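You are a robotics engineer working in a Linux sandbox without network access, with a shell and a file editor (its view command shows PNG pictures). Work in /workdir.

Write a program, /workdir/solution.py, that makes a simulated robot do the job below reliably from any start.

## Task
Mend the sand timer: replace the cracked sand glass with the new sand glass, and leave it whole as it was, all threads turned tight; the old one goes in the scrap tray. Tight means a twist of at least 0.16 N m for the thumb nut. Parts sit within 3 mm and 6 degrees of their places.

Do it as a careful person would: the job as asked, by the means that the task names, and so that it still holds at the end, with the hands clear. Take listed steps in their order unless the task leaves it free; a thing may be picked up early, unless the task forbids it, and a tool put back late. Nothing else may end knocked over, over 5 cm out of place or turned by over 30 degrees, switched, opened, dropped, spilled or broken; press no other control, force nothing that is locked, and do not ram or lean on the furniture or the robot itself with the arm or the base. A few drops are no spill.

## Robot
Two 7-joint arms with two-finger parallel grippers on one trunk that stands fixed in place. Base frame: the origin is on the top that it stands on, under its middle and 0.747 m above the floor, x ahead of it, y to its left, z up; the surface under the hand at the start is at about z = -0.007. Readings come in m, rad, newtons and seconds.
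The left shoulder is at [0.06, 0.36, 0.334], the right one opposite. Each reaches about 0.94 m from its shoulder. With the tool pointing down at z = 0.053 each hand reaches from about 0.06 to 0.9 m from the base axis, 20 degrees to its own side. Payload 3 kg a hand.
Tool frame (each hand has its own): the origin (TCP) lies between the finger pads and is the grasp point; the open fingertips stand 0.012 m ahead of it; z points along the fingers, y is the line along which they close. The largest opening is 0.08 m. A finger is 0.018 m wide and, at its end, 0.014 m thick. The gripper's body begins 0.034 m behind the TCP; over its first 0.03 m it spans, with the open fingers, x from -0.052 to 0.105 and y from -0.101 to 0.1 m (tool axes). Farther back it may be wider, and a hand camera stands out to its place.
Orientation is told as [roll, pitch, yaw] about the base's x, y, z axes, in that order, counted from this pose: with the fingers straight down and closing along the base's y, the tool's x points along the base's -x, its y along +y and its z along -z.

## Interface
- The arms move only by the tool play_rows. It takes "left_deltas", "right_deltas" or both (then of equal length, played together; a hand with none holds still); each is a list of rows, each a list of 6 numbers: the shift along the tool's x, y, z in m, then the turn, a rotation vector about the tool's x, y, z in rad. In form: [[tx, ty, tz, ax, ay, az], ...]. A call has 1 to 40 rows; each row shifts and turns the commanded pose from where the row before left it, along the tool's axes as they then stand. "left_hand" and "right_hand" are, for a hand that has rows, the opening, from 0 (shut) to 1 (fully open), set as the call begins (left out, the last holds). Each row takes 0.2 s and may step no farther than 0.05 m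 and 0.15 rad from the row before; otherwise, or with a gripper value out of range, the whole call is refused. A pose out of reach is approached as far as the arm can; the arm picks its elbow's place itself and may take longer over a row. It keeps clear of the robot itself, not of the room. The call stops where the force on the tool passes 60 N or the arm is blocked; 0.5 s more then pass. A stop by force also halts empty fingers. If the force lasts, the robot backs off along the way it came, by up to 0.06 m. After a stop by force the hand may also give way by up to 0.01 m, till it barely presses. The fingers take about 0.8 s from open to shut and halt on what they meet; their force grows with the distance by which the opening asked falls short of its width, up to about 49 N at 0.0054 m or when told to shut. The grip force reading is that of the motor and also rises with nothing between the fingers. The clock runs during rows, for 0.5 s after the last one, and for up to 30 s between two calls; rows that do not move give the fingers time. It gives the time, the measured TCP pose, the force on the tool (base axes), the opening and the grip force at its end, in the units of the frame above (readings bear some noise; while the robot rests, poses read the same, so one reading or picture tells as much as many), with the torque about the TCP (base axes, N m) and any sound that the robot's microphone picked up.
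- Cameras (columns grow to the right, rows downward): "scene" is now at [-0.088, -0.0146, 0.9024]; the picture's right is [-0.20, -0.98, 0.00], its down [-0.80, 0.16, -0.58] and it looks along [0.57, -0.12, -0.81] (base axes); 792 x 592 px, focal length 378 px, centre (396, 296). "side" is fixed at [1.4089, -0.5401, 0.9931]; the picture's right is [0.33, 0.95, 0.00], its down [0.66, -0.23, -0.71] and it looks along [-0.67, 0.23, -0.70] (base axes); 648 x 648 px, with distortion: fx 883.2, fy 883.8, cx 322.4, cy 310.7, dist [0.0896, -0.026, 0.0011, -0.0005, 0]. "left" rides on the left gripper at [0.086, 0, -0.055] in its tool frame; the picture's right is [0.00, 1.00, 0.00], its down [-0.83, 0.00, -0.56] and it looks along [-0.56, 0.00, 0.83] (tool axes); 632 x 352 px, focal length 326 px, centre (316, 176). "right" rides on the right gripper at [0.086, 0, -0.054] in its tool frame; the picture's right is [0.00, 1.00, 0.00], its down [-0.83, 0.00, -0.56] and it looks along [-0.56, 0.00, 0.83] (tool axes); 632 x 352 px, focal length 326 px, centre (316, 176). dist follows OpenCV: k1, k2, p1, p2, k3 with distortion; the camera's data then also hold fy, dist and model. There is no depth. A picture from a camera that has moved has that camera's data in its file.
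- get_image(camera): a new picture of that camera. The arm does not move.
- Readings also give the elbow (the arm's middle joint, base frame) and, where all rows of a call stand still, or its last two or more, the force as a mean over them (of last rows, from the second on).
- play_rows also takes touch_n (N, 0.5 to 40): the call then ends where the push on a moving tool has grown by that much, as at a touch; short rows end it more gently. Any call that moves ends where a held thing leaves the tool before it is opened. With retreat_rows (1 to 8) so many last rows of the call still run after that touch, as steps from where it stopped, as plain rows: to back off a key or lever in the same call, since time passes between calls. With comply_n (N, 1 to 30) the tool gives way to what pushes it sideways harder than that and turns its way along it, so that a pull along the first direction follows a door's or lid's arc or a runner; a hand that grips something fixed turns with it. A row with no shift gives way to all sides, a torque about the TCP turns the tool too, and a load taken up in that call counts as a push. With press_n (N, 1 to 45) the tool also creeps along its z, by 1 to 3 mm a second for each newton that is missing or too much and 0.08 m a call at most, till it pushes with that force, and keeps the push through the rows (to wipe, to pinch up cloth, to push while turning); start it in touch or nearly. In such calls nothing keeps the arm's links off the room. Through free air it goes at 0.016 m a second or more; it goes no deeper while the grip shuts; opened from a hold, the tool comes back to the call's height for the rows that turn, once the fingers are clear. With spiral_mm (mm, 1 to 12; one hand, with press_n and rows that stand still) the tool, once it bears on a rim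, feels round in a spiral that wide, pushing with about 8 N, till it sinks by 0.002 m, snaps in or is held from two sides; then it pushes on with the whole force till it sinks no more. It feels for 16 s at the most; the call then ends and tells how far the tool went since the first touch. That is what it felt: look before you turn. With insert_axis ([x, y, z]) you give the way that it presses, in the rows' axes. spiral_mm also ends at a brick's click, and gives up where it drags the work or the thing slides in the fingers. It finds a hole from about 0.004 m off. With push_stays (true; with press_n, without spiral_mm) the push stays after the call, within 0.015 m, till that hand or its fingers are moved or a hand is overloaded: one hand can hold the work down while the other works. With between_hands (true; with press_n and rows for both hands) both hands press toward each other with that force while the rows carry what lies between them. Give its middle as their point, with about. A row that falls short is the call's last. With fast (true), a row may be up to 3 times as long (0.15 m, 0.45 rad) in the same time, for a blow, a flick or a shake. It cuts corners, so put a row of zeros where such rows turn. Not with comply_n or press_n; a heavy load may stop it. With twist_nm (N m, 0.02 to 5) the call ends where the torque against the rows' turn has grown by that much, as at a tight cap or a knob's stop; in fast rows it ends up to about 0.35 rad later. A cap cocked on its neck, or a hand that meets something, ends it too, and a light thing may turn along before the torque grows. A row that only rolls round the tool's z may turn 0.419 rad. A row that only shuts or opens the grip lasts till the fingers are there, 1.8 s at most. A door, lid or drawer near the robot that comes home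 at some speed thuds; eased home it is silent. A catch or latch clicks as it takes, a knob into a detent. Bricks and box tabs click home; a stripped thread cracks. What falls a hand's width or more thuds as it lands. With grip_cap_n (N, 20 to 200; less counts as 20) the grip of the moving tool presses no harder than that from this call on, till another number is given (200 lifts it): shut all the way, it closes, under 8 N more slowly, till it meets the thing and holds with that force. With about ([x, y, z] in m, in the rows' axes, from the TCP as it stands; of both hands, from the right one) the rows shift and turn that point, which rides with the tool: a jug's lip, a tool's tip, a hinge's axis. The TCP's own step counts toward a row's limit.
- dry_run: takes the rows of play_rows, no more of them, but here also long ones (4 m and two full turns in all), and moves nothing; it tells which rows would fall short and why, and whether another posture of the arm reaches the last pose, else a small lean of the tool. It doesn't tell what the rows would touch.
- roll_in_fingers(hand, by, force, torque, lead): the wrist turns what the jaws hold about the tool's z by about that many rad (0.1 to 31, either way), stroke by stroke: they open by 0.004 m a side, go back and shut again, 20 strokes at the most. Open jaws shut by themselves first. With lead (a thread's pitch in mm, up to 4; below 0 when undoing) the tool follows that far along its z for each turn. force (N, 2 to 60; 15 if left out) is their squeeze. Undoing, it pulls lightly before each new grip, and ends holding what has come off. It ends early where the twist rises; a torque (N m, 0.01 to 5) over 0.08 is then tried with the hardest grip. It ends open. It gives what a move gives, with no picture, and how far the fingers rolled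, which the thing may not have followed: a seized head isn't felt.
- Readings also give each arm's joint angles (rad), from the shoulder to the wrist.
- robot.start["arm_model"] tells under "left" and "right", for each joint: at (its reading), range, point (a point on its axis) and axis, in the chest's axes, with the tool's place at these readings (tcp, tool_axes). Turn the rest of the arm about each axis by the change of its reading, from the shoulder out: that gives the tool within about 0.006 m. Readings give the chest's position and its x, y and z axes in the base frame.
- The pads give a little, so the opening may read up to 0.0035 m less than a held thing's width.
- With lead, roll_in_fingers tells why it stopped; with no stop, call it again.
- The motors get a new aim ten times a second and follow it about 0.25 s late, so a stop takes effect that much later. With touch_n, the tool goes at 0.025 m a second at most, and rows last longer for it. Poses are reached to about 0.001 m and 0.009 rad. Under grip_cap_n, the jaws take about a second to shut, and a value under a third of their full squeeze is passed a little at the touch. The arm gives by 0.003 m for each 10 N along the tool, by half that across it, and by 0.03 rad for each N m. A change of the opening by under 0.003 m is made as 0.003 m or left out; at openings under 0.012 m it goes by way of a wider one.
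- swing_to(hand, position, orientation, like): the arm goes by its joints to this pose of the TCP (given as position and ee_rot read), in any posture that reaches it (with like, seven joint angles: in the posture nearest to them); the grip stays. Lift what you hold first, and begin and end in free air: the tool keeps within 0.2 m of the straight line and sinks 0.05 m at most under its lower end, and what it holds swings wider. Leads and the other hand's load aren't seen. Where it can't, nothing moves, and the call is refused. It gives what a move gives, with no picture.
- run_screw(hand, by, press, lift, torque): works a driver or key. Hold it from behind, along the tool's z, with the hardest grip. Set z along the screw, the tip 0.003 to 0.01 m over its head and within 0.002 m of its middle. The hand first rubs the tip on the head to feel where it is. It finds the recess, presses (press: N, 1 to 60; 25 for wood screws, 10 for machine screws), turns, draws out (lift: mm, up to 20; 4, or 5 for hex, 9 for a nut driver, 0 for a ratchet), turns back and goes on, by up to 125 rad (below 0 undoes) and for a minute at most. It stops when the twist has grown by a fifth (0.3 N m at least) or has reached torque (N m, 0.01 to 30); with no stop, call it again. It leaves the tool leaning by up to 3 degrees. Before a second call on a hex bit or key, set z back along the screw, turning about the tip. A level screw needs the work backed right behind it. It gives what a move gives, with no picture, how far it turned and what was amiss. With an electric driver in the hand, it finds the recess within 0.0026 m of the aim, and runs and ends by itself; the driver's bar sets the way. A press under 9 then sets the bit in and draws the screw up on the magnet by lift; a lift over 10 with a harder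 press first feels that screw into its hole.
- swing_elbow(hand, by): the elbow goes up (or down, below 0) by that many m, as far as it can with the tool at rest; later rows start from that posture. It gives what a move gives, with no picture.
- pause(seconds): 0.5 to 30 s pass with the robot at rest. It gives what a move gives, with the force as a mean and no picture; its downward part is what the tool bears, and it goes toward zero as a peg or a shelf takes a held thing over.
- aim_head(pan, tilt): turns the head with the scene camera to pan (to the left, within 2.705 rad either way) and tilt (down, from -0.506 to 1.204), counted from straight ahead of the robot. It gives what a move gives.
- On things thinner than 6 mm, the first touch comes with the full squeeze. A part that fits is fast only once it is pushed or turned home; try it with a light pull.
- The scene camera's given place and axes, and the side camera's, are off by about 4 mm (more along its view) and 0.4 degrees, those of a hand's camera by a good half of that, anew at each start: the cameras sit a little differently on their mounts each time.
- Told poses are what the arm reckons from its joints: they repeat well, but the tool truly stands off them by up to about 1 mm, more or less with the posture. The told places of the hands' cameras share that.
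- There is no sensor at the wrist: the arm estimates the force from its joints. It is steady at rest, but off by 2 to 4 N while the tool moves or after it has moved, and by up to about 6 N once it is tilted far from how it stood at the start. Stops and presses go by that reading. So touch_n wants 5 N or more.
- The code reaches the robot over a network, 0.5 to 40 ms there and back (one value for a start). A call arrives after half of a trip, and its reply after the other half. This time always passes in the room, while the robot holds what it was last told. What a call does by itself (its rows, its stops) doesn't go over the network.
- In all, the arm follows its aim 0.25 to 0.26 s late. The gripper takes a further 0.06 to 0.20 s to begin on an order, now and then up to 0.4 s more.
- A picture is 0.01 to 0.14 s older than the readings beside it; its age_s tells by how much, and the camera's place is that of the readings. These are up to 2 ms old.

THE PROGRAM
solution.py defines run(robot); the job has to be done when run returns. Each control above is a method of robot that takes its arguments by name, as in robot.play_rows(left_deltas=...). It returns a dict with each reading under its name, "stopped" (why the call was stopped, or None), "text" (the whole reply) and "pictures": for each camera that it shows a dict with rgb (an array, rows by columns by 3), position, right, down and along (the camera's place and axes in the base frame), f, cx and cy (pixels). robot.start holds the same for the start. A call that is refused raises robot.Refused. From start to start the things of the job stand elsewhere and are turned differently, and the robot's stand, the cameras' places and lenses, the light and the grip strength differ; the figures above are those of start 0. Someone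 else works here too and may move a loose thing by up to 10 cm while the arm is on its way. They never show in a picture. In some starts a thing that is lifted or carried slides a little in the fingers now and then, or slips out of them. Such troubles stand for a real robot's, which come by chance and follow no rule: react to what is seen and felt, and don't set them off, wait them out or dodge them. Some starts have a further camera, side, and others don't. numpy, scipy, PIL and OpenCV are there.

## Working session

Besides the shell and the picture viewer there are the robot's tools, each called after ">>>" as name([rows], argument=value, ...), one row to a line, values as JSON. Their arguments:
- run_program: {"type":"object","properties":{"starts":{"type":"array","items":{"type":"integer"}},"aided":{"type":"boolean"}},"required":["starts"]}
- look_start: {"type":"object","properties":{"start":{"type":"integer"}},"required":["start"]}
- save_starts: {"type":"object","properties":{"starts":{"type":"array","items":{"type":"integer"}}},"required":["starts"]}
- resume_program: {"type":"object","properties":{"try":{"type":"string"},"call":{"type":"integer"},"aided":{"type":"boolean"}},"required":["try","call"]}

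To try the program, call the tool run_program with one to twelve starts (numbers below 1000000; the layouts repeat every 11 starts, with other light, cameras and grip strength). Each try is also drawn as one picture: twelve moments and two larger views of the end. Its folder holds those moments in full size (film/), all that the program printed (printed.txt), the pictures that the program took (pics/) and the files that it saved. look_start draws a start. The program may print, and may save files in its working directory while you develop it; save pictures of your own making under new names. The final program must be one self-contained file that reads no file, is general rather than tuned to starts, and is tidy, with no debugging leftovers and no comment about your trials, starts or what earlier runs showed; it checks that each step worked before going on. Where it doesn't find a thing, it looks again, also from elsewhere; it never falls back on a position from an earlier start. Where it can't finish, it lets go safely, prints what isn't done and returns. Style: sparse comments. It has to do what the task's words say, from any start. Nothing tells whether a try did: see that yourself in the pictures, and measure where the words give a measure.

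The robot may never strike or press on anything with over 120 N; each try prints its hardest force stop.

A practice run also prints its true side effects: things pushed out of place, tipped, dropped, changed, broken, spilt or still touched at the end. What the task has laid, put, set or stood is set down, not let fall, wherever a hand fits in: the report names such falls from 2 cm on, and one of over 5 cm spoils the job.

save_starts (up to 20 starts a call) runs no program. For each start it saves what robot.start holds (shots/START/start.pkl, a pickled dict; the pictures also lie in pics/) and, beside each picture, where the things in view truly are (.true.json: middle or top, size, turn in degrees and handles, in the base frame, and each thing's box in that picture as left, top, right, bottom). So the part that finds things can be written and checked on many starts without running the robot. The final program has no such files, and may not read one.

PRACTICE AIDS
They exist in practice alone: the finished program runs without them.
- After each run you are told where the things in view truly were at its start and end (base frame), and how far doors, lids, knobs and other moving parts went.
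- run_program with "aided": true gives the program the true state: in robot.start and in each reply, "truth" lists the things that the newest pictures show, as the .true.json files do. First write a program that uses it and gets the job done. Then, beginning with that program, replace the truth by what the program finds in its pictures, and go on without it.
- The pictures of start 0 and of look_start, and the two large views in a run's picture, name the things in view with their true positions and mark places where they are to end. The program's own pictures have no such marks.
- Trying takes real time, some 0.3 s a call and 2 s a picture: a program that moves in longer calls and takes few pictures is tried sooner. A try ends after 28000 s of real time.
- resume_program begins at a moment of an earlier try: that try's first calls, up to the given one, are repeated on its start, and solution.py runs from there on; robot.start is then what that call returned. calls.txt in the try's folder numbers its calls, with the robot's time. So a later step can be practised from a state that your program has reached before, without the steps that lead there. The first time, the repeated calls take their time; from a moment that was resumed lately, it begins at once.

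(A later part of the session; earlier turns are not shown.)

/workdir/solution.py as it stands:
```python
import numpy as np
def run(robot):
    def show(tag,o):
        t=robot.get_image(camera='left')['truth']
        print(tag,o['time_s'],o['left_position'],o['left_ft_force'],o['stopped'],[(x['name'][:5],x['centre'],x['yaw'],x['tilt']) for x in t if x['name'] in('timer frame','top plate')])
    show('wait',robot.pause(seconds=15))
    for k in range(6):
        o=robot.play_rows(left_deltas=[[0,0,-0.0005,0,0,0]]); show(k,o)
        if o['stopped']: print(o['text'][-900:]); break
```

>>> resume_program(try="026_start15", call=152, aided=true)

```text
start 15: the program ran to its end; ended at 264 s after 4 calls; force stops 1, the hardest at 612 N; side effects: none; picture: runs/027_start15/film.png
truly, at the start (base frame, m): timer frame middle [0.36, 0.054, 0.083], turned 123.0 degrees; new sand glass middle [0.42, 0.228, 0.064], turned 56.0 degrees; top plate middle [0.36, 0.054, 0.161], turned 123.0 degrees; thumb nut middle [0.322, 0.03, 0.168], turned 123.0 degrees; thumb nut middle [0.4, 0.034, 0.168], turned 123.0 degrees; thumb nut middle [0.357, 0.099, 0.168], turned 123.0 degrees; cracked sand glass middle [0.36, 0.054, 0.086], turned 123.0 degrees; scrap tray top [0.413, -0.284, 0.002], turned 112.0 degrees; spares board middle [0.439, 0.283, 0.005], turned 97.0 degrees; scrap tray middle [0.413, -0.284, 0.013], turned 112.0 degrees
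truly, at the end (base frame, m): timer frame middle [0.498, 0.098, 0.083], turned -52.0 degrees; new sand glass middle [0.42, 0.228, 0.064], turned 56.0 degrees; cork cup middle [0.498, 0.097, 0.143], turned -51.0 degrees; top plate middle [0.497, 0.097, 0.161], turned -52.0 degrees; thumb nut middle [0.533, 0.125, 0.169], turned 99.0 degrees; thumb nut middle [0.456, 0.114, 0.168], turned -62.0 degrees; thumb nut middle [0.504, 0.053, 0.169], turned 98.0 degrees; cracked sand glass middle [0.498, 0.097, 0.086], turned -53.0 degrees; scrap tray top [0.413, -0.284, 0.002], turned 112.0 degrees; timer leaflet middle [0.164, 0.021, 0.131], turned 95.0 degrees; scrap tray middle [0.413, -0.284, 0.013], turned 112.0 degrees; spares board middle [0.439, 0.283, 0.005], turned 97.0 degrees
wait 263.4 [0.3648, 0.0389, 0.1927] [0.1, 1.0, 1.7] stopped (left hand): the force on the tool passed its limit at 612 N (the readings are from after the stop); the commanded pose is now the measured one [('timer', [0.462, 0.07, 0.089], -53.0, 20), ('top p', [0.439, 0.053, 0.162], -53.0, 20)]
0 264.0 [0.3649, 0.0389, 0.1932] [0.2, 0.5, 1.2] stopped in row 1 (left hand): the held thing left the tool; the commanded pose is now the measured one [('timer', [0.498, 0.098, 0.083], -52.0, 0), ('top p', [0.497, 0.097, 0.161], -52.0, 0)]
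32]
left_ee_rot: [0.107, 0.021, -2.876]
left_ft_force: [0.2, 0.5, 1.2]
left_ft_torque: [0.04, 0.03, 0.0]
left_opening: 0.0
left_gripper_force: 28.5
left_joint angles: [0.902, -0.115, -0.098, 2.646, 0.045, 0.508, -2.11]
left_elbow: [0.0941, 0.3289, 0.6571]
right_position: [0.3932, -0.1164, 0.2213]
right_ee_rot: [-0.005, -0.949, 1.899]
right_ft_force: [0.1, 2.1, -1.6]
right_ft_torque: [0.09, -0.08, 0.14]
right_opening: 0.0401
right_gripper_force: 0.1
right_joint angles: [0.3, -0.124, 0.007, 2.639, 1.164, 1.089, -2.421]
right_elbow: [0.1011, -0.347, 0.6579]
left joints allow a turn about the tool's z of: [1.571, -4.189]
chest position: [0.0, -0.0001, 0.3339]
chest axes: [[1.0, 0.0, 0.0], [0.0, 1.0, 0.0], [0.0, 0.0, 1.0]]
head pan, tilt: [-0.115, 1.061]
stops so far: 1, the hardest at 612 N
stopped in row 1 (left hand): the held thing left the tool; the commanded pose is now the measured one
```

```bash
cd /workdir; ls; wc -l src/*; cat mk.sh; ls runs | tail -40
```

```text
__pycache__
dev
mk.sh
pics
runs
shots
solution.py
src
start0
v
   28 src/a_head.py
  106 src/b_shapes.py
  201 src/c_view.py
   92 src/d_bench.py
  210 src/e_arm.py
  418 src/f_job.py
  274 src/g_nuts.py
   11 src/h_fallen.py
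   62 src/i_main.py
 1402 total
#!/bin/bash
cd /workdir; cat src/[a-z]_*.py "$@" > solution.py; python -m py_compile solution.py && wc -l solution.py
020_start1
020_start2
020_start3
020_start7
021_start10
021_start4
021_start5
021_start6
021_start8
021_start9
022_start2
023_start0
024_start11
024_start12
024_start15
024_start17
024_start19
024_start2
024_start20
024_start21
024_start3
024_start5
024_start7
025_start0
025_start12
025_start15
025_start17
025_start2
025_start20
025_start21
025_start3
025_start5
025_start7
026_start15
026_start19
026_start2
026_start20
026_start21
026_start7
027_start15
```

```bash
cd /workdir; cat src/a_head.py src/b_shapes.py src/c_view.py
```

```text
"""Replace the cracked glass of a sand timer with the new one and screw the timer together again."""
import math
from collections import namedtuple

import cv2
import numpy as np
from scipy import ndimage
from scipy.optimize import least_squares
from scipy.spatial import cKDTree
from scipy.spatial.transform import Rotation

TURN = 2 * math.pi
UP = np.array([0.0, 0.0, 1.0])
FLAT = np.array([1.0, 1.0, 0.0])


def turn_z(angle):
    return Rotation.from_rotvec([0, 0, angle]).as_matrix()


def unit(v):
    return v / (np.linalg.norm(v, axis=-1, keepdims=True) + 1e-12)


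def wrap(angle, period=TURN):
    return (angle + period / 2) % period - period / 2


# ---------------------------------------------------------------- shapes

# A turned solid: its profile runs from the foot up as (radius, height); one point alone is a ring.
# A profile of (x, y, z) points is a wire.
Solid = namedtuple("Solid", "profile at opaque drawn")


def solid(profile_mm, at=(0, 0, 0), opaque=True):
    return Solid(np.array(profile_mm, float) / 1000, np.array(at, float), opaque, True)


def blind(solids):
    """The same solids as things that only hide others."""
    return [s._replace(drawn=False) for s in solids]


def moved(solids, by):
    return [s._replace(at=s.at + by) for s in solids]


POSTS = [0.045 * np.array([math.cos(k * TURN / 3), math.sin(k * TURN / 3), 0]) for k in range(3)]
SEAT_Z, CUP_Z, PLATE_Z, NUT_Z, STUD_Z = 0.030, 0.139, 0.151, 0.161, 0.171
NUT_H, CUP_H, PLATE_H, GLASS_H = 0.020, 0.011, 0.026, 0.116

NUT = [solid([(0, 0), (11.5, 0), (11.5, 16), (8, 20), (0, 20)])]
CUP = [solid([(0, 0), (24.2, 0), (24.2, 11), (0, 11)])]
DISC = [solid([(0, 0), (55.8, 0), (57.8, 2), (57.8, 8), (55.8, 10), (0, 10)]),
        solid([(12.9, 10), (12.9, 24.7), (11.6, 26), (0, 26)])]
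HOLES = [solid([(3.6, 10)], p, False) for p in POSTS]
PLATE = DISC + HOLES
STUDS = [solid([(2.6, 151), (2.6, 171), (0, 171)], p) for p in POSTS]
BASE = [solid([(0, 16), (58, 16), (58, 28), (56, 30), (0, 30)]),
        solid([(24, 30), (24, 37), (16.2, 37)])]
FRAME = BASE + STUDS + [solid([(6.8, 30), (6.8, 34), (5.1, 38), (5.1, 143), (6.8, 147), (6.8, 151), (0, 151)], p)
                        for p in POSTS]
BULB = [(14.8, 10), (17.5, 14), (21.6, 19), (23, 24), (23.2, 29), (22.9, 34), (20.9, 40), (16.4, 47), (7.9, 54),
        (3.3, 58)]
GLASS = [solid([(14.8, 2)] + BULB + [(r, 116 - z) for r, z in BULB[-2::-1]] + [(14.8, 114), (13, 116), (0, 116)],
               opaque=False)]
SAND = [solid([(22.3, 31)], opaque=False)] + blind([solid([(13.5, 1), (13.5, 10), (17, 15), (20.5, 21), (22, 32)])])
TRAY = [solid([(math.copysign(43, math.cos(a)) + 12 * math.cos(a), math.copysign(73, math.sin(a)) + 12 * math.sin(a), 30)
               for a in np.radians([q + d for q in range(0, 360, 90) for d in (1, 45, 89)] + [1])], opaque=False)]


def outline(solids, eye, step):
    """Points and tangents of the creases and silhouettes that are seen from eye, and whose they are."""
    points, tangents, owner = [], [], []

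    def add_line(start, end, name):
        count = max(1, int(np.linalg.norm(np.cross(end - start, unit(eye - start))) / step))
        points.append(start + np.outer((np.arange(count) + 0.5) / count, end - start))
        tangents.append(np.tile(unit(end - start), (count, 1)))
        owner.append(np.full(count, name))

    for index, s in enumerate(solids):
        if not s.drawn:
            continue
        if s.profile.shape[1] == 3:
            for start, end in zip(s.profile[:-1], s.profile[1:]):
                add_line(s.at + start, s.at + end, index * 100)
            continue
        r, z = s.profile.T
        e = eye - s.at
        rho, phi = math.hypot(e[0], e[1]) + 1e-9, math.atan2(e[1], e[0])
        normal = unit(np.c_[np.diff(z), -np.diff(r)])
        level = normal[:, 1] * (e[2] - z[:-1]) - normal[:, 0] * r[:-1]
        for k in np.flatnonzero(r > 0):
            a = np.linspace(-math.pi, math.pi, max(12, int(TURN * r[k] / step)), endpoint=False)
            front = [normal[j, 0] * rho * np.cos(a) + level[j] > 0 for j in (k - 1, k) if 0 <= j < len(normal)]
            if len(front) == 2 and normal[k - 1] @ normal[k] > 0.85:
                a = a[front[0] != front[1]]
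            elif front and s.opaque:
                a = a[front[0] | front[-1]]
            c, n = np.cos(a + phi), np.sin(a + phi)
            points.append(s.at + np.c_[r[k] * c, r[k] * n, np.full(len(a), z[k])])
            tangents.append(np.c_[-n, c, 0 * a])
            owner.append(np.full(len(a), index * 100 + k))
        for j in np.flatnonzero(np.abs(level) < np.abs(normal[:, 0]) * rho):
            half = math.acos(-level[j] / (normal[j, 0] * rho))
            for a in (phi - half, phi + half):
                add_line(*(s.at + np.c_[r[j:j + 2] * math.cos(a), r[j:j + 2] * math.sin(a), z[j:j + 2]]), index * 100 + 50 + j)
    points, tangents, owner = (np.concatenate(v) for v in (points, tangents, owner))
    seen = ~hidden(points, solids, eye)
    return points[seen], tangents[seen], owner[seen]


def hidden(points, solids, eye):
    """Which points lie behind the opaque solids, each taken as a stack of slightly smaller drums."""
    ray = eye - points
    ray[np.abs(ray[:, 2]) < 1e-9, 2] = 1e-9
    flat = (ray[:, :2] ** 2).sum(1) + 1e-12
    out = np.zeros(len(points), bool)
    for s in solids:
        if not s.opaque:
            continue
        q = points - s.at
        nearest = -(q[:, :2] * ray[:, :2]).sum(1) / flat
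        for (r0, z0), (r1, z1) in zip(s.profile[:-1], s.profile[1:]):
            if z1 - z0 > 0.001:
                t0, t1 = (z0 + 3e-4 - q[:, 2]) / ray[:, 2], (z1 - 3e-4 - q[:, 2]) / ray[:, 2]
                low, high = np.maximum(np.minimum(t0, t1), 0), np.minimum(np.maximum(t0, t1), 1)
                at = q[:, :2] + ray[:, :2] * np.clip(nearest, low, high)[:, None]
                out |= (low < high) & (np.hypot(*at.T) < min(r0, r1) - 3e-4)
    return out


# ---------------------------------------------------------------- seeing

class Pose(namedtuple("Pose", "p R")):
    def apply(self, points):
        return points @ self.R.T + self.p

    def local(self, points):
        return (points - self.p) @ self.R

    def __matmul__(self, other):
        return Pose(self.apply(other.p), self.R @ other.R)

    def inverse(self):
        return Pose(self.local(np.zeros(3)), self.R.T)

    def nudged(self, d):
        """Shifted in the outer axes and turned about its own."""
        return Pose(self.p + d[:3], self.R @ Rotation.from_rotvec(d[3:]).as_matrix())

    @property
    def yaw(self):
        return math.atan2(self.R[1, 0], self.R[0, 0])

    @property
    def tilt(self):
        return math.acos(np.clip(self.R[2, 2], -1, 1))


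def upright(p, yaw=0.0):
    return Pose(np.array(p, float), turn_z(yaw))


class View:
    """A picture, its camera and its edges."""
    BINS = 8

    def __init__(self, picture):
        self.rgb = picture["rgb"]
        self.f, self.centre = picture["f"], np.array([picture["cx"], picture["cy"]]) - 0.5
        if picture.get("dist") is not None:
            lens = np.array([[self.f, 0, picture["cx"]], [0, picture.get("fy", self.f), picture["cy"]], [0, 0, 1]])
            plain = lens.copy()
            plain[1, 1] = self.f
            self.rgb = cv2.undistort(self.rgb, lens, np.array(picture["dist"], float), None, plain)
        axes = Rotation.from_matrix(np.array([picture[k] for k in ("right", "down", "along")], float).T)
        self.camera = Pose(np.array(picture["position"], float), axes.as_matrix())
        self.covered = np.zeros(self.rgb.shape[:2], np.uint8)
        self.tree = self.gaps = self.hand = None

    def project(self, points, camera=None):
        q = (camera or self.camera).local(points)
        return q[..., :2] / np.maximum(q[..., 2:], 1e-3) * self.f + self.centre

    def on_level(self, pixels, z):
        ray = np.concatenate([(pixels - self.centre) / self.f, np.ones(np.shape(pixels)[:-1] + (1,))], -1)
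        ray = ray @ self.camera.R.T
        return self.camera.p + ray * (z - self.camera.p[2]) / np.minimum(ray[..., 2:], -1e-3)

    def cover(self, points):
        cv2.fillConvexPoly(self.covered, cv2.convexHull(np.int32(self.project(points).clip(-9999, 9999))), 1)

    def cells(self, pixels):
        """Rows and columns of pixels, and whether each is in open view."""
        height, width = self.covered.shape
        col, row = np.moveaxis(np.rint(pixels).astype(int), -1, 0)
        inside = (col > 1) & (col < width - 2) & (row > 1) & (row < height - 2)
        row, col = row.clip(0, height - 1), col.clip(0, width - 1)
        return row, col, inside & (self.covered[row, col] == 0)

    def find_edges(self):
        if self.tree is not None:
            return
        image = cv2.GaussianBlur(np.log(self.rgb.astype(np.float32) + 60), (0, 0), 0.9)
        gx, gy = (cv2.Scharr(image, cv2.CV_32F, *d) / 32 for d in ((1, 0), (0, 1)))
        xx, yy, xy = ((a * b).sum(2) for a, b in ((gx, gx), (gy, gy), (gx, gy)))
        power = np.sqrt(np.hypot(xx - yy, 2 * xy))
        row, col = np.nonzero(power > max(0.012, 3 * np.median(power)))
        angle = 0.5 * np.arctan2(2 * xy[row, col], (xx - yy)[row, col])
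        normal = np.c_[np.cos(angle), np.sin(angle)]
        here = power[row, col]
        fore, aft = (ndimage.map_coordinates(power, [row + k * normal[:, 1], col + k * normal[:, 0]], order=1,
                                             mode="nearest") for k in (1, -1))
        peak = (here > fore) & (here >= aft)
        shift = 0.5 * (fore - aft)[peak] / (2 * here - fore - aft)[peak]
        self.edges = np.c_[col, row][peak] + normal[peak] * shift[:, None]
        self.angles = angle[peak]
        self.tree = cKDTree(self.keys(self.edges, self.angles))

    @staticmethod
    def keys(pixels, angles):
        return np.c_[pixels, 2.5 * np.cos(2 * angles), 2.5 * np.sin(2 * angles)]

    def edge_gaps(self):
        """For each direction, the distance from every pixel to an edge that runs that way."""
        if self.gaps is None:
            self.find_edges()
            row, col, _ = self.cells(self.edges)
            self.gaps = np.empty((self.BINS,) + self.covered.shape, np.float32)
            for k in range(self.BINS):
                alike = np.abs(wrap(self.angles - k * math.pi / self.BINS, math.pi)) < 0.85 * math.pi / self.BINS
                blank = np.ones(self.covered.shape, np.uint8)
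                blank[row[alike], col[alike]] = 0
                self.gaps[k] = cv2.distanceTransform(blank, cv2.DIST_L2, 3)
        return self.gaps

    def contour(self, solids, pose, spacing=2.0, camera=None):
        """The model's outline in its own axes, with each point's pixel and edge direction."""
        camera = camera or self.camera
        eye = pose.local(camera.p)
        step = spacing * np.linalg.norm(eye - solids[0].at) / self.f
        points, tangents, owner = outline(solids, eye, step)
        pixels = self.project(pose.apply(points), camera)
        along = self.project(pose.apply(points + 1e-4 * tangents), camera) - pixels
        return points, pixels, np.arctan2(along[:, 0], -along[:, 1]), owner

    def match(self, solids, pose, camera=None):
        """Outline points in open view, their normals, the nearest like edges and the distances to them."""
        self.find_edges()
        points, pixels, angles, owner = self.contour(solids, pose, camera=camera)
        keep = self.cells(pixels)[2]
        gap, index = self.tree.query(self.keys(pixels[keep], angles[keep]))
        normals = np.c_[np.cos(angles), np.sin(angles)][keep]
        return points[keep], normals, self.edges[index.clip(0, len(self.edges) - 1)], gap, owner[keep]

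    def score(self, solids, pose, part=None):
        """The share of the outline (of the first `part` solids) that lies on edges; 0 if too little is in view."""
        _, _, _, gap, owner = self.match(solids, pose)
        if part:
            gap = gap[owner < 100 * part]
        return float(np.exp(-(gap / 1.6) ** 4).mean()) if len(gap) >= 12 else 0.0

    def scan(self, solids, pose, shifts, slack):
        """A quick score of the model at each of many shifts."""
        gaps = self.edge_gaps()
        points, _, angles, _ = self.contour(solids, pose, 3.0)
        pick = np.linspace(0, len(points) - 1, min(len(points), 160)).astype(int)
        bins = np.rint(angles[pick] / math.pi * self.BINS).astype(int) % self.BINS
        row, col, seen = self.cells(self.project(pose.apply(points[pick]) + shifts[:, None]))
        hits = np.exp(-(gaps[bins, row, col] / slack) ** 2) * seen
        return hits.sum(1) / np.maximum(seen.sum(1), 0.5 * len(pick))


def refine(views, solids, pose, spread, mount_spread=(0,) * 6):
    """Pull a pose, and optionally the camera's mount, onto the edges; spread is how far each may be off."""
    spread = np.r_[spread, mount_spread].astype(float)
    free = np.flatnonzero(spread)
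    change = np.zeros(12)

    def placed(d):
        mount = upright([0, 0, 0]).nudged(d[6:])
        return pose.nudged(d[:6]), [v.camera @ mount for v in views]

    for reach in (3.0, 2.2, 1.6, 1.4):
        now, cameras = placed(change)
        pairs = []
        for view, camera in zip(views, cameras):
            points, normals, edges, gap, _ = view.match(solids, now, camera)
            near = gap < reach + 0.5
            pairs.append((points[near], normals[near], edges[near]))

        def errors(x):
            change[free] = x * spread[free]
            now, cameras = placed(change)
            out = [((view.project(now.apply(points), camera) - edges) * normals).sum(1)
                   for view, camera, (points, normals, edges) in zip(views, cameras, pairs)]
            out = np.concatenate(out) / (reach / 3)
            return np.r_[np.sign(out) * np.sqrt(np.log1p(out ** 2)) * 0.6, x]

        change[free] = least_squares(errors, change[free] / spread[free], diff_step=None, max_nfev=12).x * spread[free]
    return placed(change)[0], upright([0, 0, 0]).nudged(change[6:])


def search(view, solids, centre, radius, turns=(np.eye(3),), rises=(0.0,), keep=4):
    """The likeliest poses of a model within radius of centre, best first, as (score, pose)."""
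    top = UP * max(s.at[2] + s.profile[:, -1].max() for s in solids)
    distance = np.linalg.norm(view.camera.p - centre - top)
    step = min(2.5 * distance / view.f, max(radius / 3, 5e-4))
    across = max(1, math.ceil(2 * radius / (0.18 * distance)))
    half = math.ceil(radius / across / step)
    line = np.arange(-half, half + 1) * step
    shifts = np.stack(np.meshgrid(line, line, rises, indexing="ij"), -1)
    tiles = ((np.arange(across) + 0.5) / across * 2 - 1) * radius
    found = []
    for x in tiles:
        for y in tiles:
            middle = centre + [x, y, 0]
            corners = middle + shifts[::half, ::half, 0].reshape(-1, 3) + top / 2
            if across > 1 and (math.hypot(x, y) > radius * (1 + 1 / across) or not view.cells(view.project(corners))[2].any()):
                continue
            for R in turns:
                scores = view.scan(solids, Pose(middle, R), shifts.reshape(-1, 3), 2.5)
                best = scores.argmax()
                found.append((scores[best] - 0.5 * np.median(scores), Pose(middle + shifts.reshape(-1, 3)[best], R)))
    found.sort(key=lambda item: -item[0])
    spread = [2 * step, 2 * step, 0.003, 0, 0, 0.15 if len(turns) > 1 else 0.03]
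    poses = [refine([view], solids, pose, spread)[0] for _, pose in found[:keep]]
    return sorted(((view.score(solids, pose), pose) for pose in poses), key=lambda item: -item[0]) or [(0.0, upright(centre))]


def yaws(period, step=0.26):
    return [turn_z(a) for a in np.linspace(0, period, max(1, math.ceil(period / step)), endpoint=False)]
```

```bash
cd /workdir; cat src/d_bench.py src/e_arm.py
```

```text
# ---------------------------------------------------------------- the bench

def ring(radius, z=0.0, count=24):
    a = np.linspace(0, TURN, count, endpoint=False)
    return np.c_[radius * np.cos(a), radius * np.sin(a), np.full(count, z)]


def disc(radius):
    return cv2.getStructuringElement(cv2.MORPH_ELLIPSE, (2 * radius + 1, 2 * radius + 1))


def apart(points, hull):
    """How far points lie outside a convex hull, seen from above."""
    sides = ring(1.0, count=32).T
    return (points @ sides - (hull @ sides).max(0)).max(-1)


class Thing:
    """Something on the bench; its pose is that of its foot. Parts have a grip height, a width and a seat."""

    def __init__(self, name, solids, radius, height, sure, period=0.0, grip=0.0, width=0.0, play=0.0):
        self.name, self.solids, self.radius, self.height = name, solids, radius, height
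        self.sure, self.period, self.turns = sure, period, yaws(period)
        self.grip, self.width, self.opening = grip, width, width + 2 * play
        rim = TRAY[0].profile * FLAT if solids is TRAY else ring(radius)
        self.hull = np.r_[rim, rim + UP * height]
        self.pose = self.seat = None
        self.fallen = False


class Bench:
    """Bare places and tall things on the table, from one picture of the head camera."""
    CELL, CORNER, SIZE, TALLEST = 0.01, np.array([-0.2, -1.0]), (130, 200), 0.28

    def __init__(self, view, near):
        self.view, self.z = view, near[2]
        tone = np.log(cv2.GaussianBlur(view.rgb.astype(np.float32), (0, 0), 1.0) + 15)
        row, col, _ = view.cells(view.project(near + np.concatenate([ring(r, count=60) for r in (0.09, 0.13, 0.17)])))
        unlike = np.linalg.norm(tone[row, col][:, None] - tone[row, col], axis=2)
        usual = unlike[(unlike < 0.2).sum(1).argmax()] < 0.3
        row, col = row[usual], col[usual]
        tone -= np.median(tone[row, col], axis=0)
        light = tone.mean(2)
        even = np.linalg.norm(cv2.morphologyEx(tone, cv2.MORPH_GRADIENT, disc(1)), axis=2) < 0.16
        like = even & (np.linalg.norm(tone - light[..., None], axis=2) < 0.11) & (np.abs(light) < 0.7)
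        labels = ndimage.label(cv2.morphologyEx(np.uint8(like), cv2.MORPH_OPEN, disc(2)))[0]
        votes = np.bincount(labels[row, col], minlength=2)[1:]
        top = np.isin(labels, 1 + np.flatnonzero(votes >= min(5, votes.max())))
        self.top = cv2.morphologyEx(np.uint8(top), cv2.MORPH_CLOSE, disc(3))
        self.pale = cv2.morphologyEx(np.uint8(tone.min(2) > 0.4) & ~self.top, cv2.MORPH_CLOSE, disc(4))
        self.cells = np.stack(np.meshgrid(*map(np.arange, self.SIZE), [0], indexing="ij"), -1)[:, :, 0] * self.CELL
        self.cells += np.r_[self.CORNER, self.z]
        self.room = self.heights = None

    def shows(self, mask, points):
        row, col, seen = self.view.cells(self.view.project(points))
        return (mask[row, col] > 0) & seen

    def behind(self, things):
        mask = np.zeros_like(self.top)
        for thing in things:
            cv2.fillConvexPoly(mask, cv2.convexHull(np.int32(self.view.project(thing.pose.apply(thing.hull)))), 1)
        return cv2.dilate(mask, disc(4))

    def map_out(self, on_table, others):
        """The table goes on behind what stands on it; an unknown pale thing may be as tall as its picture allows."""
        table = cv2.fillConvexPoly(np.zeros_like(self.top), cv2.convexHull(cv2.findNonZero(self.top)), 1)
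        bare = cv2.morphologyEx(self.top | self.behind(on_table) & table, cv2.MORPH_CLOSE, disc(3))
        self.room = ndimage.distance_transform_edt(self.shows(bare, self.cells)) * self.CELL
        labels = ndimage.label(cv2.morphologyEx(self.pale & ~self.behind(on_table + others), cv2.MORPH_OPEN, disc(5)))[0]
        inside = np.bincount(labels[table > 0], minlength=2)[1:]
        tall = cv2.dilate(np.uint8(np.isin(labels, 1 + np.flatnonzero(inside > 200))), disc(10)) & self.pale
        tall = cv2.morphologyEx(tall & cv2.dilate(table, disc(30)), cv2.MORPH_CLOSE, disc(7))
        footing = ndimage.binary_dilation(self.shows(tall, self.cells), disc(9))
        heights = np.zeros(self.SIZE)
        for height in np.arange(0.01, self.TALLEST + 0.001, 0.01):
            heights[footing & self.shows(tall, self.cells + UP * height)] = height
        self.heights = ndimage.maximum_filter(heights, footprint=disc(2))

    def index(self, points):
        return tuple(np.rint((points[..., :2] - self.CORNER) / self.CELL).astype(int).clip(0, np.array(self.SIZE) - 1).T)

    def clearance(self, points, hulls, pad):
        """How far the lowest of the points passes over whatever stands on the table."""
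        heights = self.heights[self.index(points)]
        tops = np.where(heights > 0, heights + self.z, -1.0)
        for hull in hulls:
            near = apart(points, hull) < pad
            tops[near] = np.maximum(tops[near], hull[:, 2].max())
        return float((points[:, 2] - tops).min())


# ---------------------------------------------------------------- moving

class Trouble(Exception):
    pass


class Dropped(Exception):
    pass


def patch(xs, ys, z):
    return np.array([(x, y, z) for x in xs for y in ys])


class Arm:
    """One arm. Its hand's axes are z up and x the way its camera looks; twist is the wrist's turn from mid-range."""
    FLIP = np.array([-1.0, 1.0, -1.0])
    STILL = [0.0] * 6
    TWIST, TIP, SPAN = 0.75 * math.pi, 0.012, 0.08
    PALM = np.r_[patch(np.linspace(-0.035, 0.035, 4), np.linspace(-0.102, 0.102, 11), 0.034),
                 patch([-0.035, 0.035], np.linspace(-0.102, 0.102, 7), 0.1),
                 patch(np.linspace(-0.12, 0.052, 10), [-0.025, 0, 0.025], 0.034)]
    WRIST = np.r_[ring(0.05, 0.11, 10), ring(0.055, 0.24, 10), patch([-0.065, -0.11], np.linspace(-0.1, 0.1, 7), 0.152)]
    UPPER_ARM, FOREARM = 0.327, 0.393

    def __init__(self, robot, readings, side):
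        self.robot, self.readings, self.side = robot, readings, side
        self.sign = 1 if side == "left" else -1
        self.shoulder = np.array([0.06, 0.36 * self.sign])
        self.links = robot.start["arm_model"][side]
        self.chest = Pose(np.array(readings["chest position"], float), np.array(readings["chest axes"], float).T)
        self.mount = upright([0, 0, 0])
        self.calibrated = False
        self.load = self.held = None
        self.aim = self.pose

    def read(self, name):
        return self.readings[f"{self.side}_{name}"]

    @property
    def pose(self):
        return Pose(np.array(self.read("position"), float), Rotation.from_euler("xyz", self.read("ee_rot")).as_matrix())

    def reach(self, p):
        return float(np.linalg.norm(p[:2] - self.shoulder))

    def bearing(self, p):
        return math.atan2(p[1] - self.shoulder[1], p[0] - self.shoulder[0])

    def around(self, reach, bearing, z):
        return np.r_[self.shoulder + reach * np.array([math.cos(bearing), math.sin(bearing)]), z]

    def twist(self, pose):
        return wrap(pose.yaw - self.bearing(pose.p) + self.sign * math.pi / 4)

    def twisted(self, p, twist):
        return upright(p, self.bearing(p) + twist - self.sign * math.pi / 4)

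    def aside(self, pose):
        """A quarter turn of the wrist, if possible the way that draws the elbow toward the robot's middle."""
        return self.sign * math.copysign(math.pi / 2, 0.9 - self.sign * self.twist(pose))

    def body(self, pose):
        """Points on the low side of the palm, wrist and forearm."""
        outward = turn_z(self.bearing(pose.p))
        lean = Rotation.from_rotvec(unit(np.cross(UP, pose.R[:, 2])) * pose.tilt).as_matrix()
        cuff = Pose(pose.p, lean @ outward)
        wrist, shoulder = cuff.apply(np.array([-0.088, 0, 0.207])), np.r_[self.shoulder, self.chest.p[2]]
        span = np.linalg.norm(wrist - shoulder)
        along = min((self.UPPER_ARM ** 2 - self.FOREARM ** 2 + span ** 2) / (2 * span), self.UPPER_ARM)
        line, across = (wrist - shoulder) / span, outward[:, 1]
        elbow = shoulder + along * line + math.sqrt(max(self.UPPER_ARM ** 2 - along ** 2, 0)) * unit(np.cross(line, across))
        forearm = np.linspace(wrist, elbow, 12) + 0.058 * unit(np.cross(elbow - wrist, across))
        return np.r_[pose.apply(self.PALM), cuff.apply(self.WRIST),
                     np.concatenate([forearm + y * across for y in np.linspace(-0.1, 0.1, 5)])]

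    def fingertips(self, pose, opening):
        return pose.apply(patch([-0.01, 0.01], np.linspace(-1, 1, 5) * (opening / 2 + 0.014), -self.TIP))

    def underside(self, pose):
        points = [self.body(pose), self.fingertips(pose, self.read("opening"))]
        if self.load:
            points.append((pose @ self.held).apply(self.load.hull))
        return np.concatenate(points)

    def play(self, rows, **options):
        """Play rows given in the hand's axes; returns why they stopped, if they did."""
        for first in range(0, len(rows), 40):
            part = [(np.array(row, float) * np.r_[self.FLIP, self.FLIP]).tolist() for row in rows[first:first + 40]]
            reply = self.robot.play_rows(**{f"{self.side}_deltas": part}, **options)
            self.readings.update(reply)
            for row in rows[first:first + 40]:
                self.aim = self.aim @ upright([0, 0, 0]).nudged(row)
            if reply["stopped"]:
                self.aim = self.pose
            if self.load and (self.read("opening") < self.load.width - 0.007 or "left the tool" in str(reply["stopped"])):
                raise Dropped
            if reply["stopped"]:
                return reply["stopped"]
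        return None

    def hand_at(self, joints):
        pose, links = self.chest, self.links
        for point, axis, angle in zip(np.array(links["point"]), np.array(links["axis"]), joints - links["at"]):
            R = Rotation.from_rotvec(axis * angle).as_matrix()
            pose = pose @ Pose(point - R @ point, R)
        return pose @ Pose(np.array(links["tcp"]), np.array(links["tool_axes"]).T * self.FLIP)

    def square_elbow(self):
        """The elbow wanders sideways as the wrist turns; bring it back over the shoulder, with the hand at rest."""
        def errors(joints):
            off = self.aim.inverse() @ self.hand_at(joints)
            return np.r_[5 * off.p, Rotation.from_matrix(off.R).as_rotvec(), joints[2] - now[2] + np.clip(now[2], -0.4, 0.4)]

        for _ in range(4):
            now = np.array(self.read("joint angles"), float)
            if abs(now[2]) < 0.25:
                return
            try:
                self.readings.update(self.robot.swing_to(
                    hand=self.side, position=self.aim.p.tolist(), like=least_squares(errors, now).x.tolist(),
                    orientation=Rotation.from_matrix(self.aim.R).as_euler("xyz").tolist()))
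            except self.robot.Refused:
                return

    def path(self, start, goal, count, heights=None):
        """Poses along an arc round the shoulder, which keeps the elbow from swinging out behind."""
        ends = [np.r_[self.reach(pose.p), self.bearing(pose.p), pose.p[2], self.twist(pose),
                      Rotation.from_matrix(turn_z(-pose.yaw) @ pose.R).as_rotvec()] for pose in (start, goal)]
        way = np.linspace(*ends, count + 1)
        if heights is not None:
            way[1:-1, 2] = np.interp(np.linspace(0, 1, count + 1), np.linspace(0, 1, len(heights)), heights)[1:-1]
        return [self.twisted(self.around(*x[:3]), x[3]).nudged(np.r_[0, 0, 0, x[4:]]) for x in way]

    def glide(self, goal, step, heights=None):
        count = 1
        while True:
            poses = self.path(self.aim, goal, count, heights if count > 1 else None)
            steps = [a.inverse() @ b for a, b in zip(poses, poses[1:])]
            rows = np.array([np.r_[s.p, Rotation.from_matrix(s.R).as_rotvec()] for s in steps])
            excess = max(np.linalg.norm(rows[:, :3], axis=1).max() / step, np.linalg.norm(rows[:, 3:], axis=1).max() / 0.145)
            if excess <= 1 and (heights is None or count > 3):
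                break
            count = max(count + 1, math.ceil(count * excess))
        stopped = self.play(list(rows) + [self.STILL])
        if stopped:
            raise Trouble(f"the {self.side} arm was stopped: {stopped}")

    def move(self, goal, step=0.04, within=0.01):
        """Go through free air to a pose, and correct the place where that falls short."""
        self.aim = Pose(self.pose.p + np.clip(self.aim.p - self.pose.p, -5e-4, 5e-4), self.aim.R)
        off = goal.inverse() @ self.aim
        if np.linalg.norm(off.p) > 1e-4 or Rotation.from_matrix(off.R).magnitude() > 0.001:
            self.glide(goal, step)
        for _ in range(2):
            miss = goal.p - self.pose.p
            if np.linalg.norm(miss) > 0.015:
                self.aim = self.pose
                raise Trouble(f"the {self.side} arm doesn't reach {goal.p.round(2)}")
            if np.linalg.norm(miss) > within:
                self.shift(0.7 * miss)

    def rise_to(self, z, step=0.03):
        self.move(Pose(np.r_[self.aim.p[:2], z], self.aim.R), step)

    def shift(self, by, count=1, **options):
        """A step in the base's axes from where the arm was last sent."""
        return self.play([np.r_[by @ self.aim.R / count, 0, 0, 0]] * count + [self.STILL], **options)

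    def roll(self, angle, by=np.zeros(3), about=np.zeros(3), rate=0.41, **options):
        """Turn about the hand's z through the point `about` of the hand, while going `by` in the base's axes."""
        count = max(1, math.ceil(abs(angle) / rate))
        rows = [np.r_[by @ self.aim.R @ turn_z(angle * k / count) / count + about - turn_z(angle / count) @ about,
                      0, 0, angle / count] for k in range(count)]
        return self.play(rows + [self.STILL], **options)

    def wind(self, twist, by=np.zeros(3)):
        self.roll(twist - self.twist(self.aim), by)

    def ease(self):
        """Stop pushing on whatever holds the hand."""
        self.play([np.r_[(self.pose.p - self.aim.p) @ self.aim.R, 0, 0, 0]])

    def lower(self, goal):
        """Feel straight down to a pose; returns how far short of it the hand was stopped."""
        for _ in range(5):
            before = self.pose.p[2]
            depth = before - goal.p[2]
            if depth < 0.0005 or not self.shift(-UP * depth, math.ceil(depth / 0.002), touch_n=5):
                break
            if before - self.pose.p[2] < 0.0006:
                break
        return self.pose.p[2] - goal.p[2]

    def jaws(self, opening):
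        self.play([self.STILL], **{f"{self.side}_hand": float(np.clip(opening / self.SPAN, 0, 1))})
        return self.read("opening")

    def look(self):
        view = View(self.robot.get_image(camera=self.side)["pictures"][self.side])
        view.camera = view.camera @ self.mount
        view.hand, half = self.pose, self.read("opening") / 2
        finger = np.r_[patch([-0.011, 0.011], [half - 0.001, half + 0.016], -0.014),
                       patch([-0.011, 0.011], [half - 0.001, half + 0.017], 0.002),
                       patch([-0.014, 0.014], [half + 0.002, half + 0.036], 0.034)]
        for side in (1, -1):
            view.cover(view.hand.apply(finger * [1, side, 1]))
        return view
```

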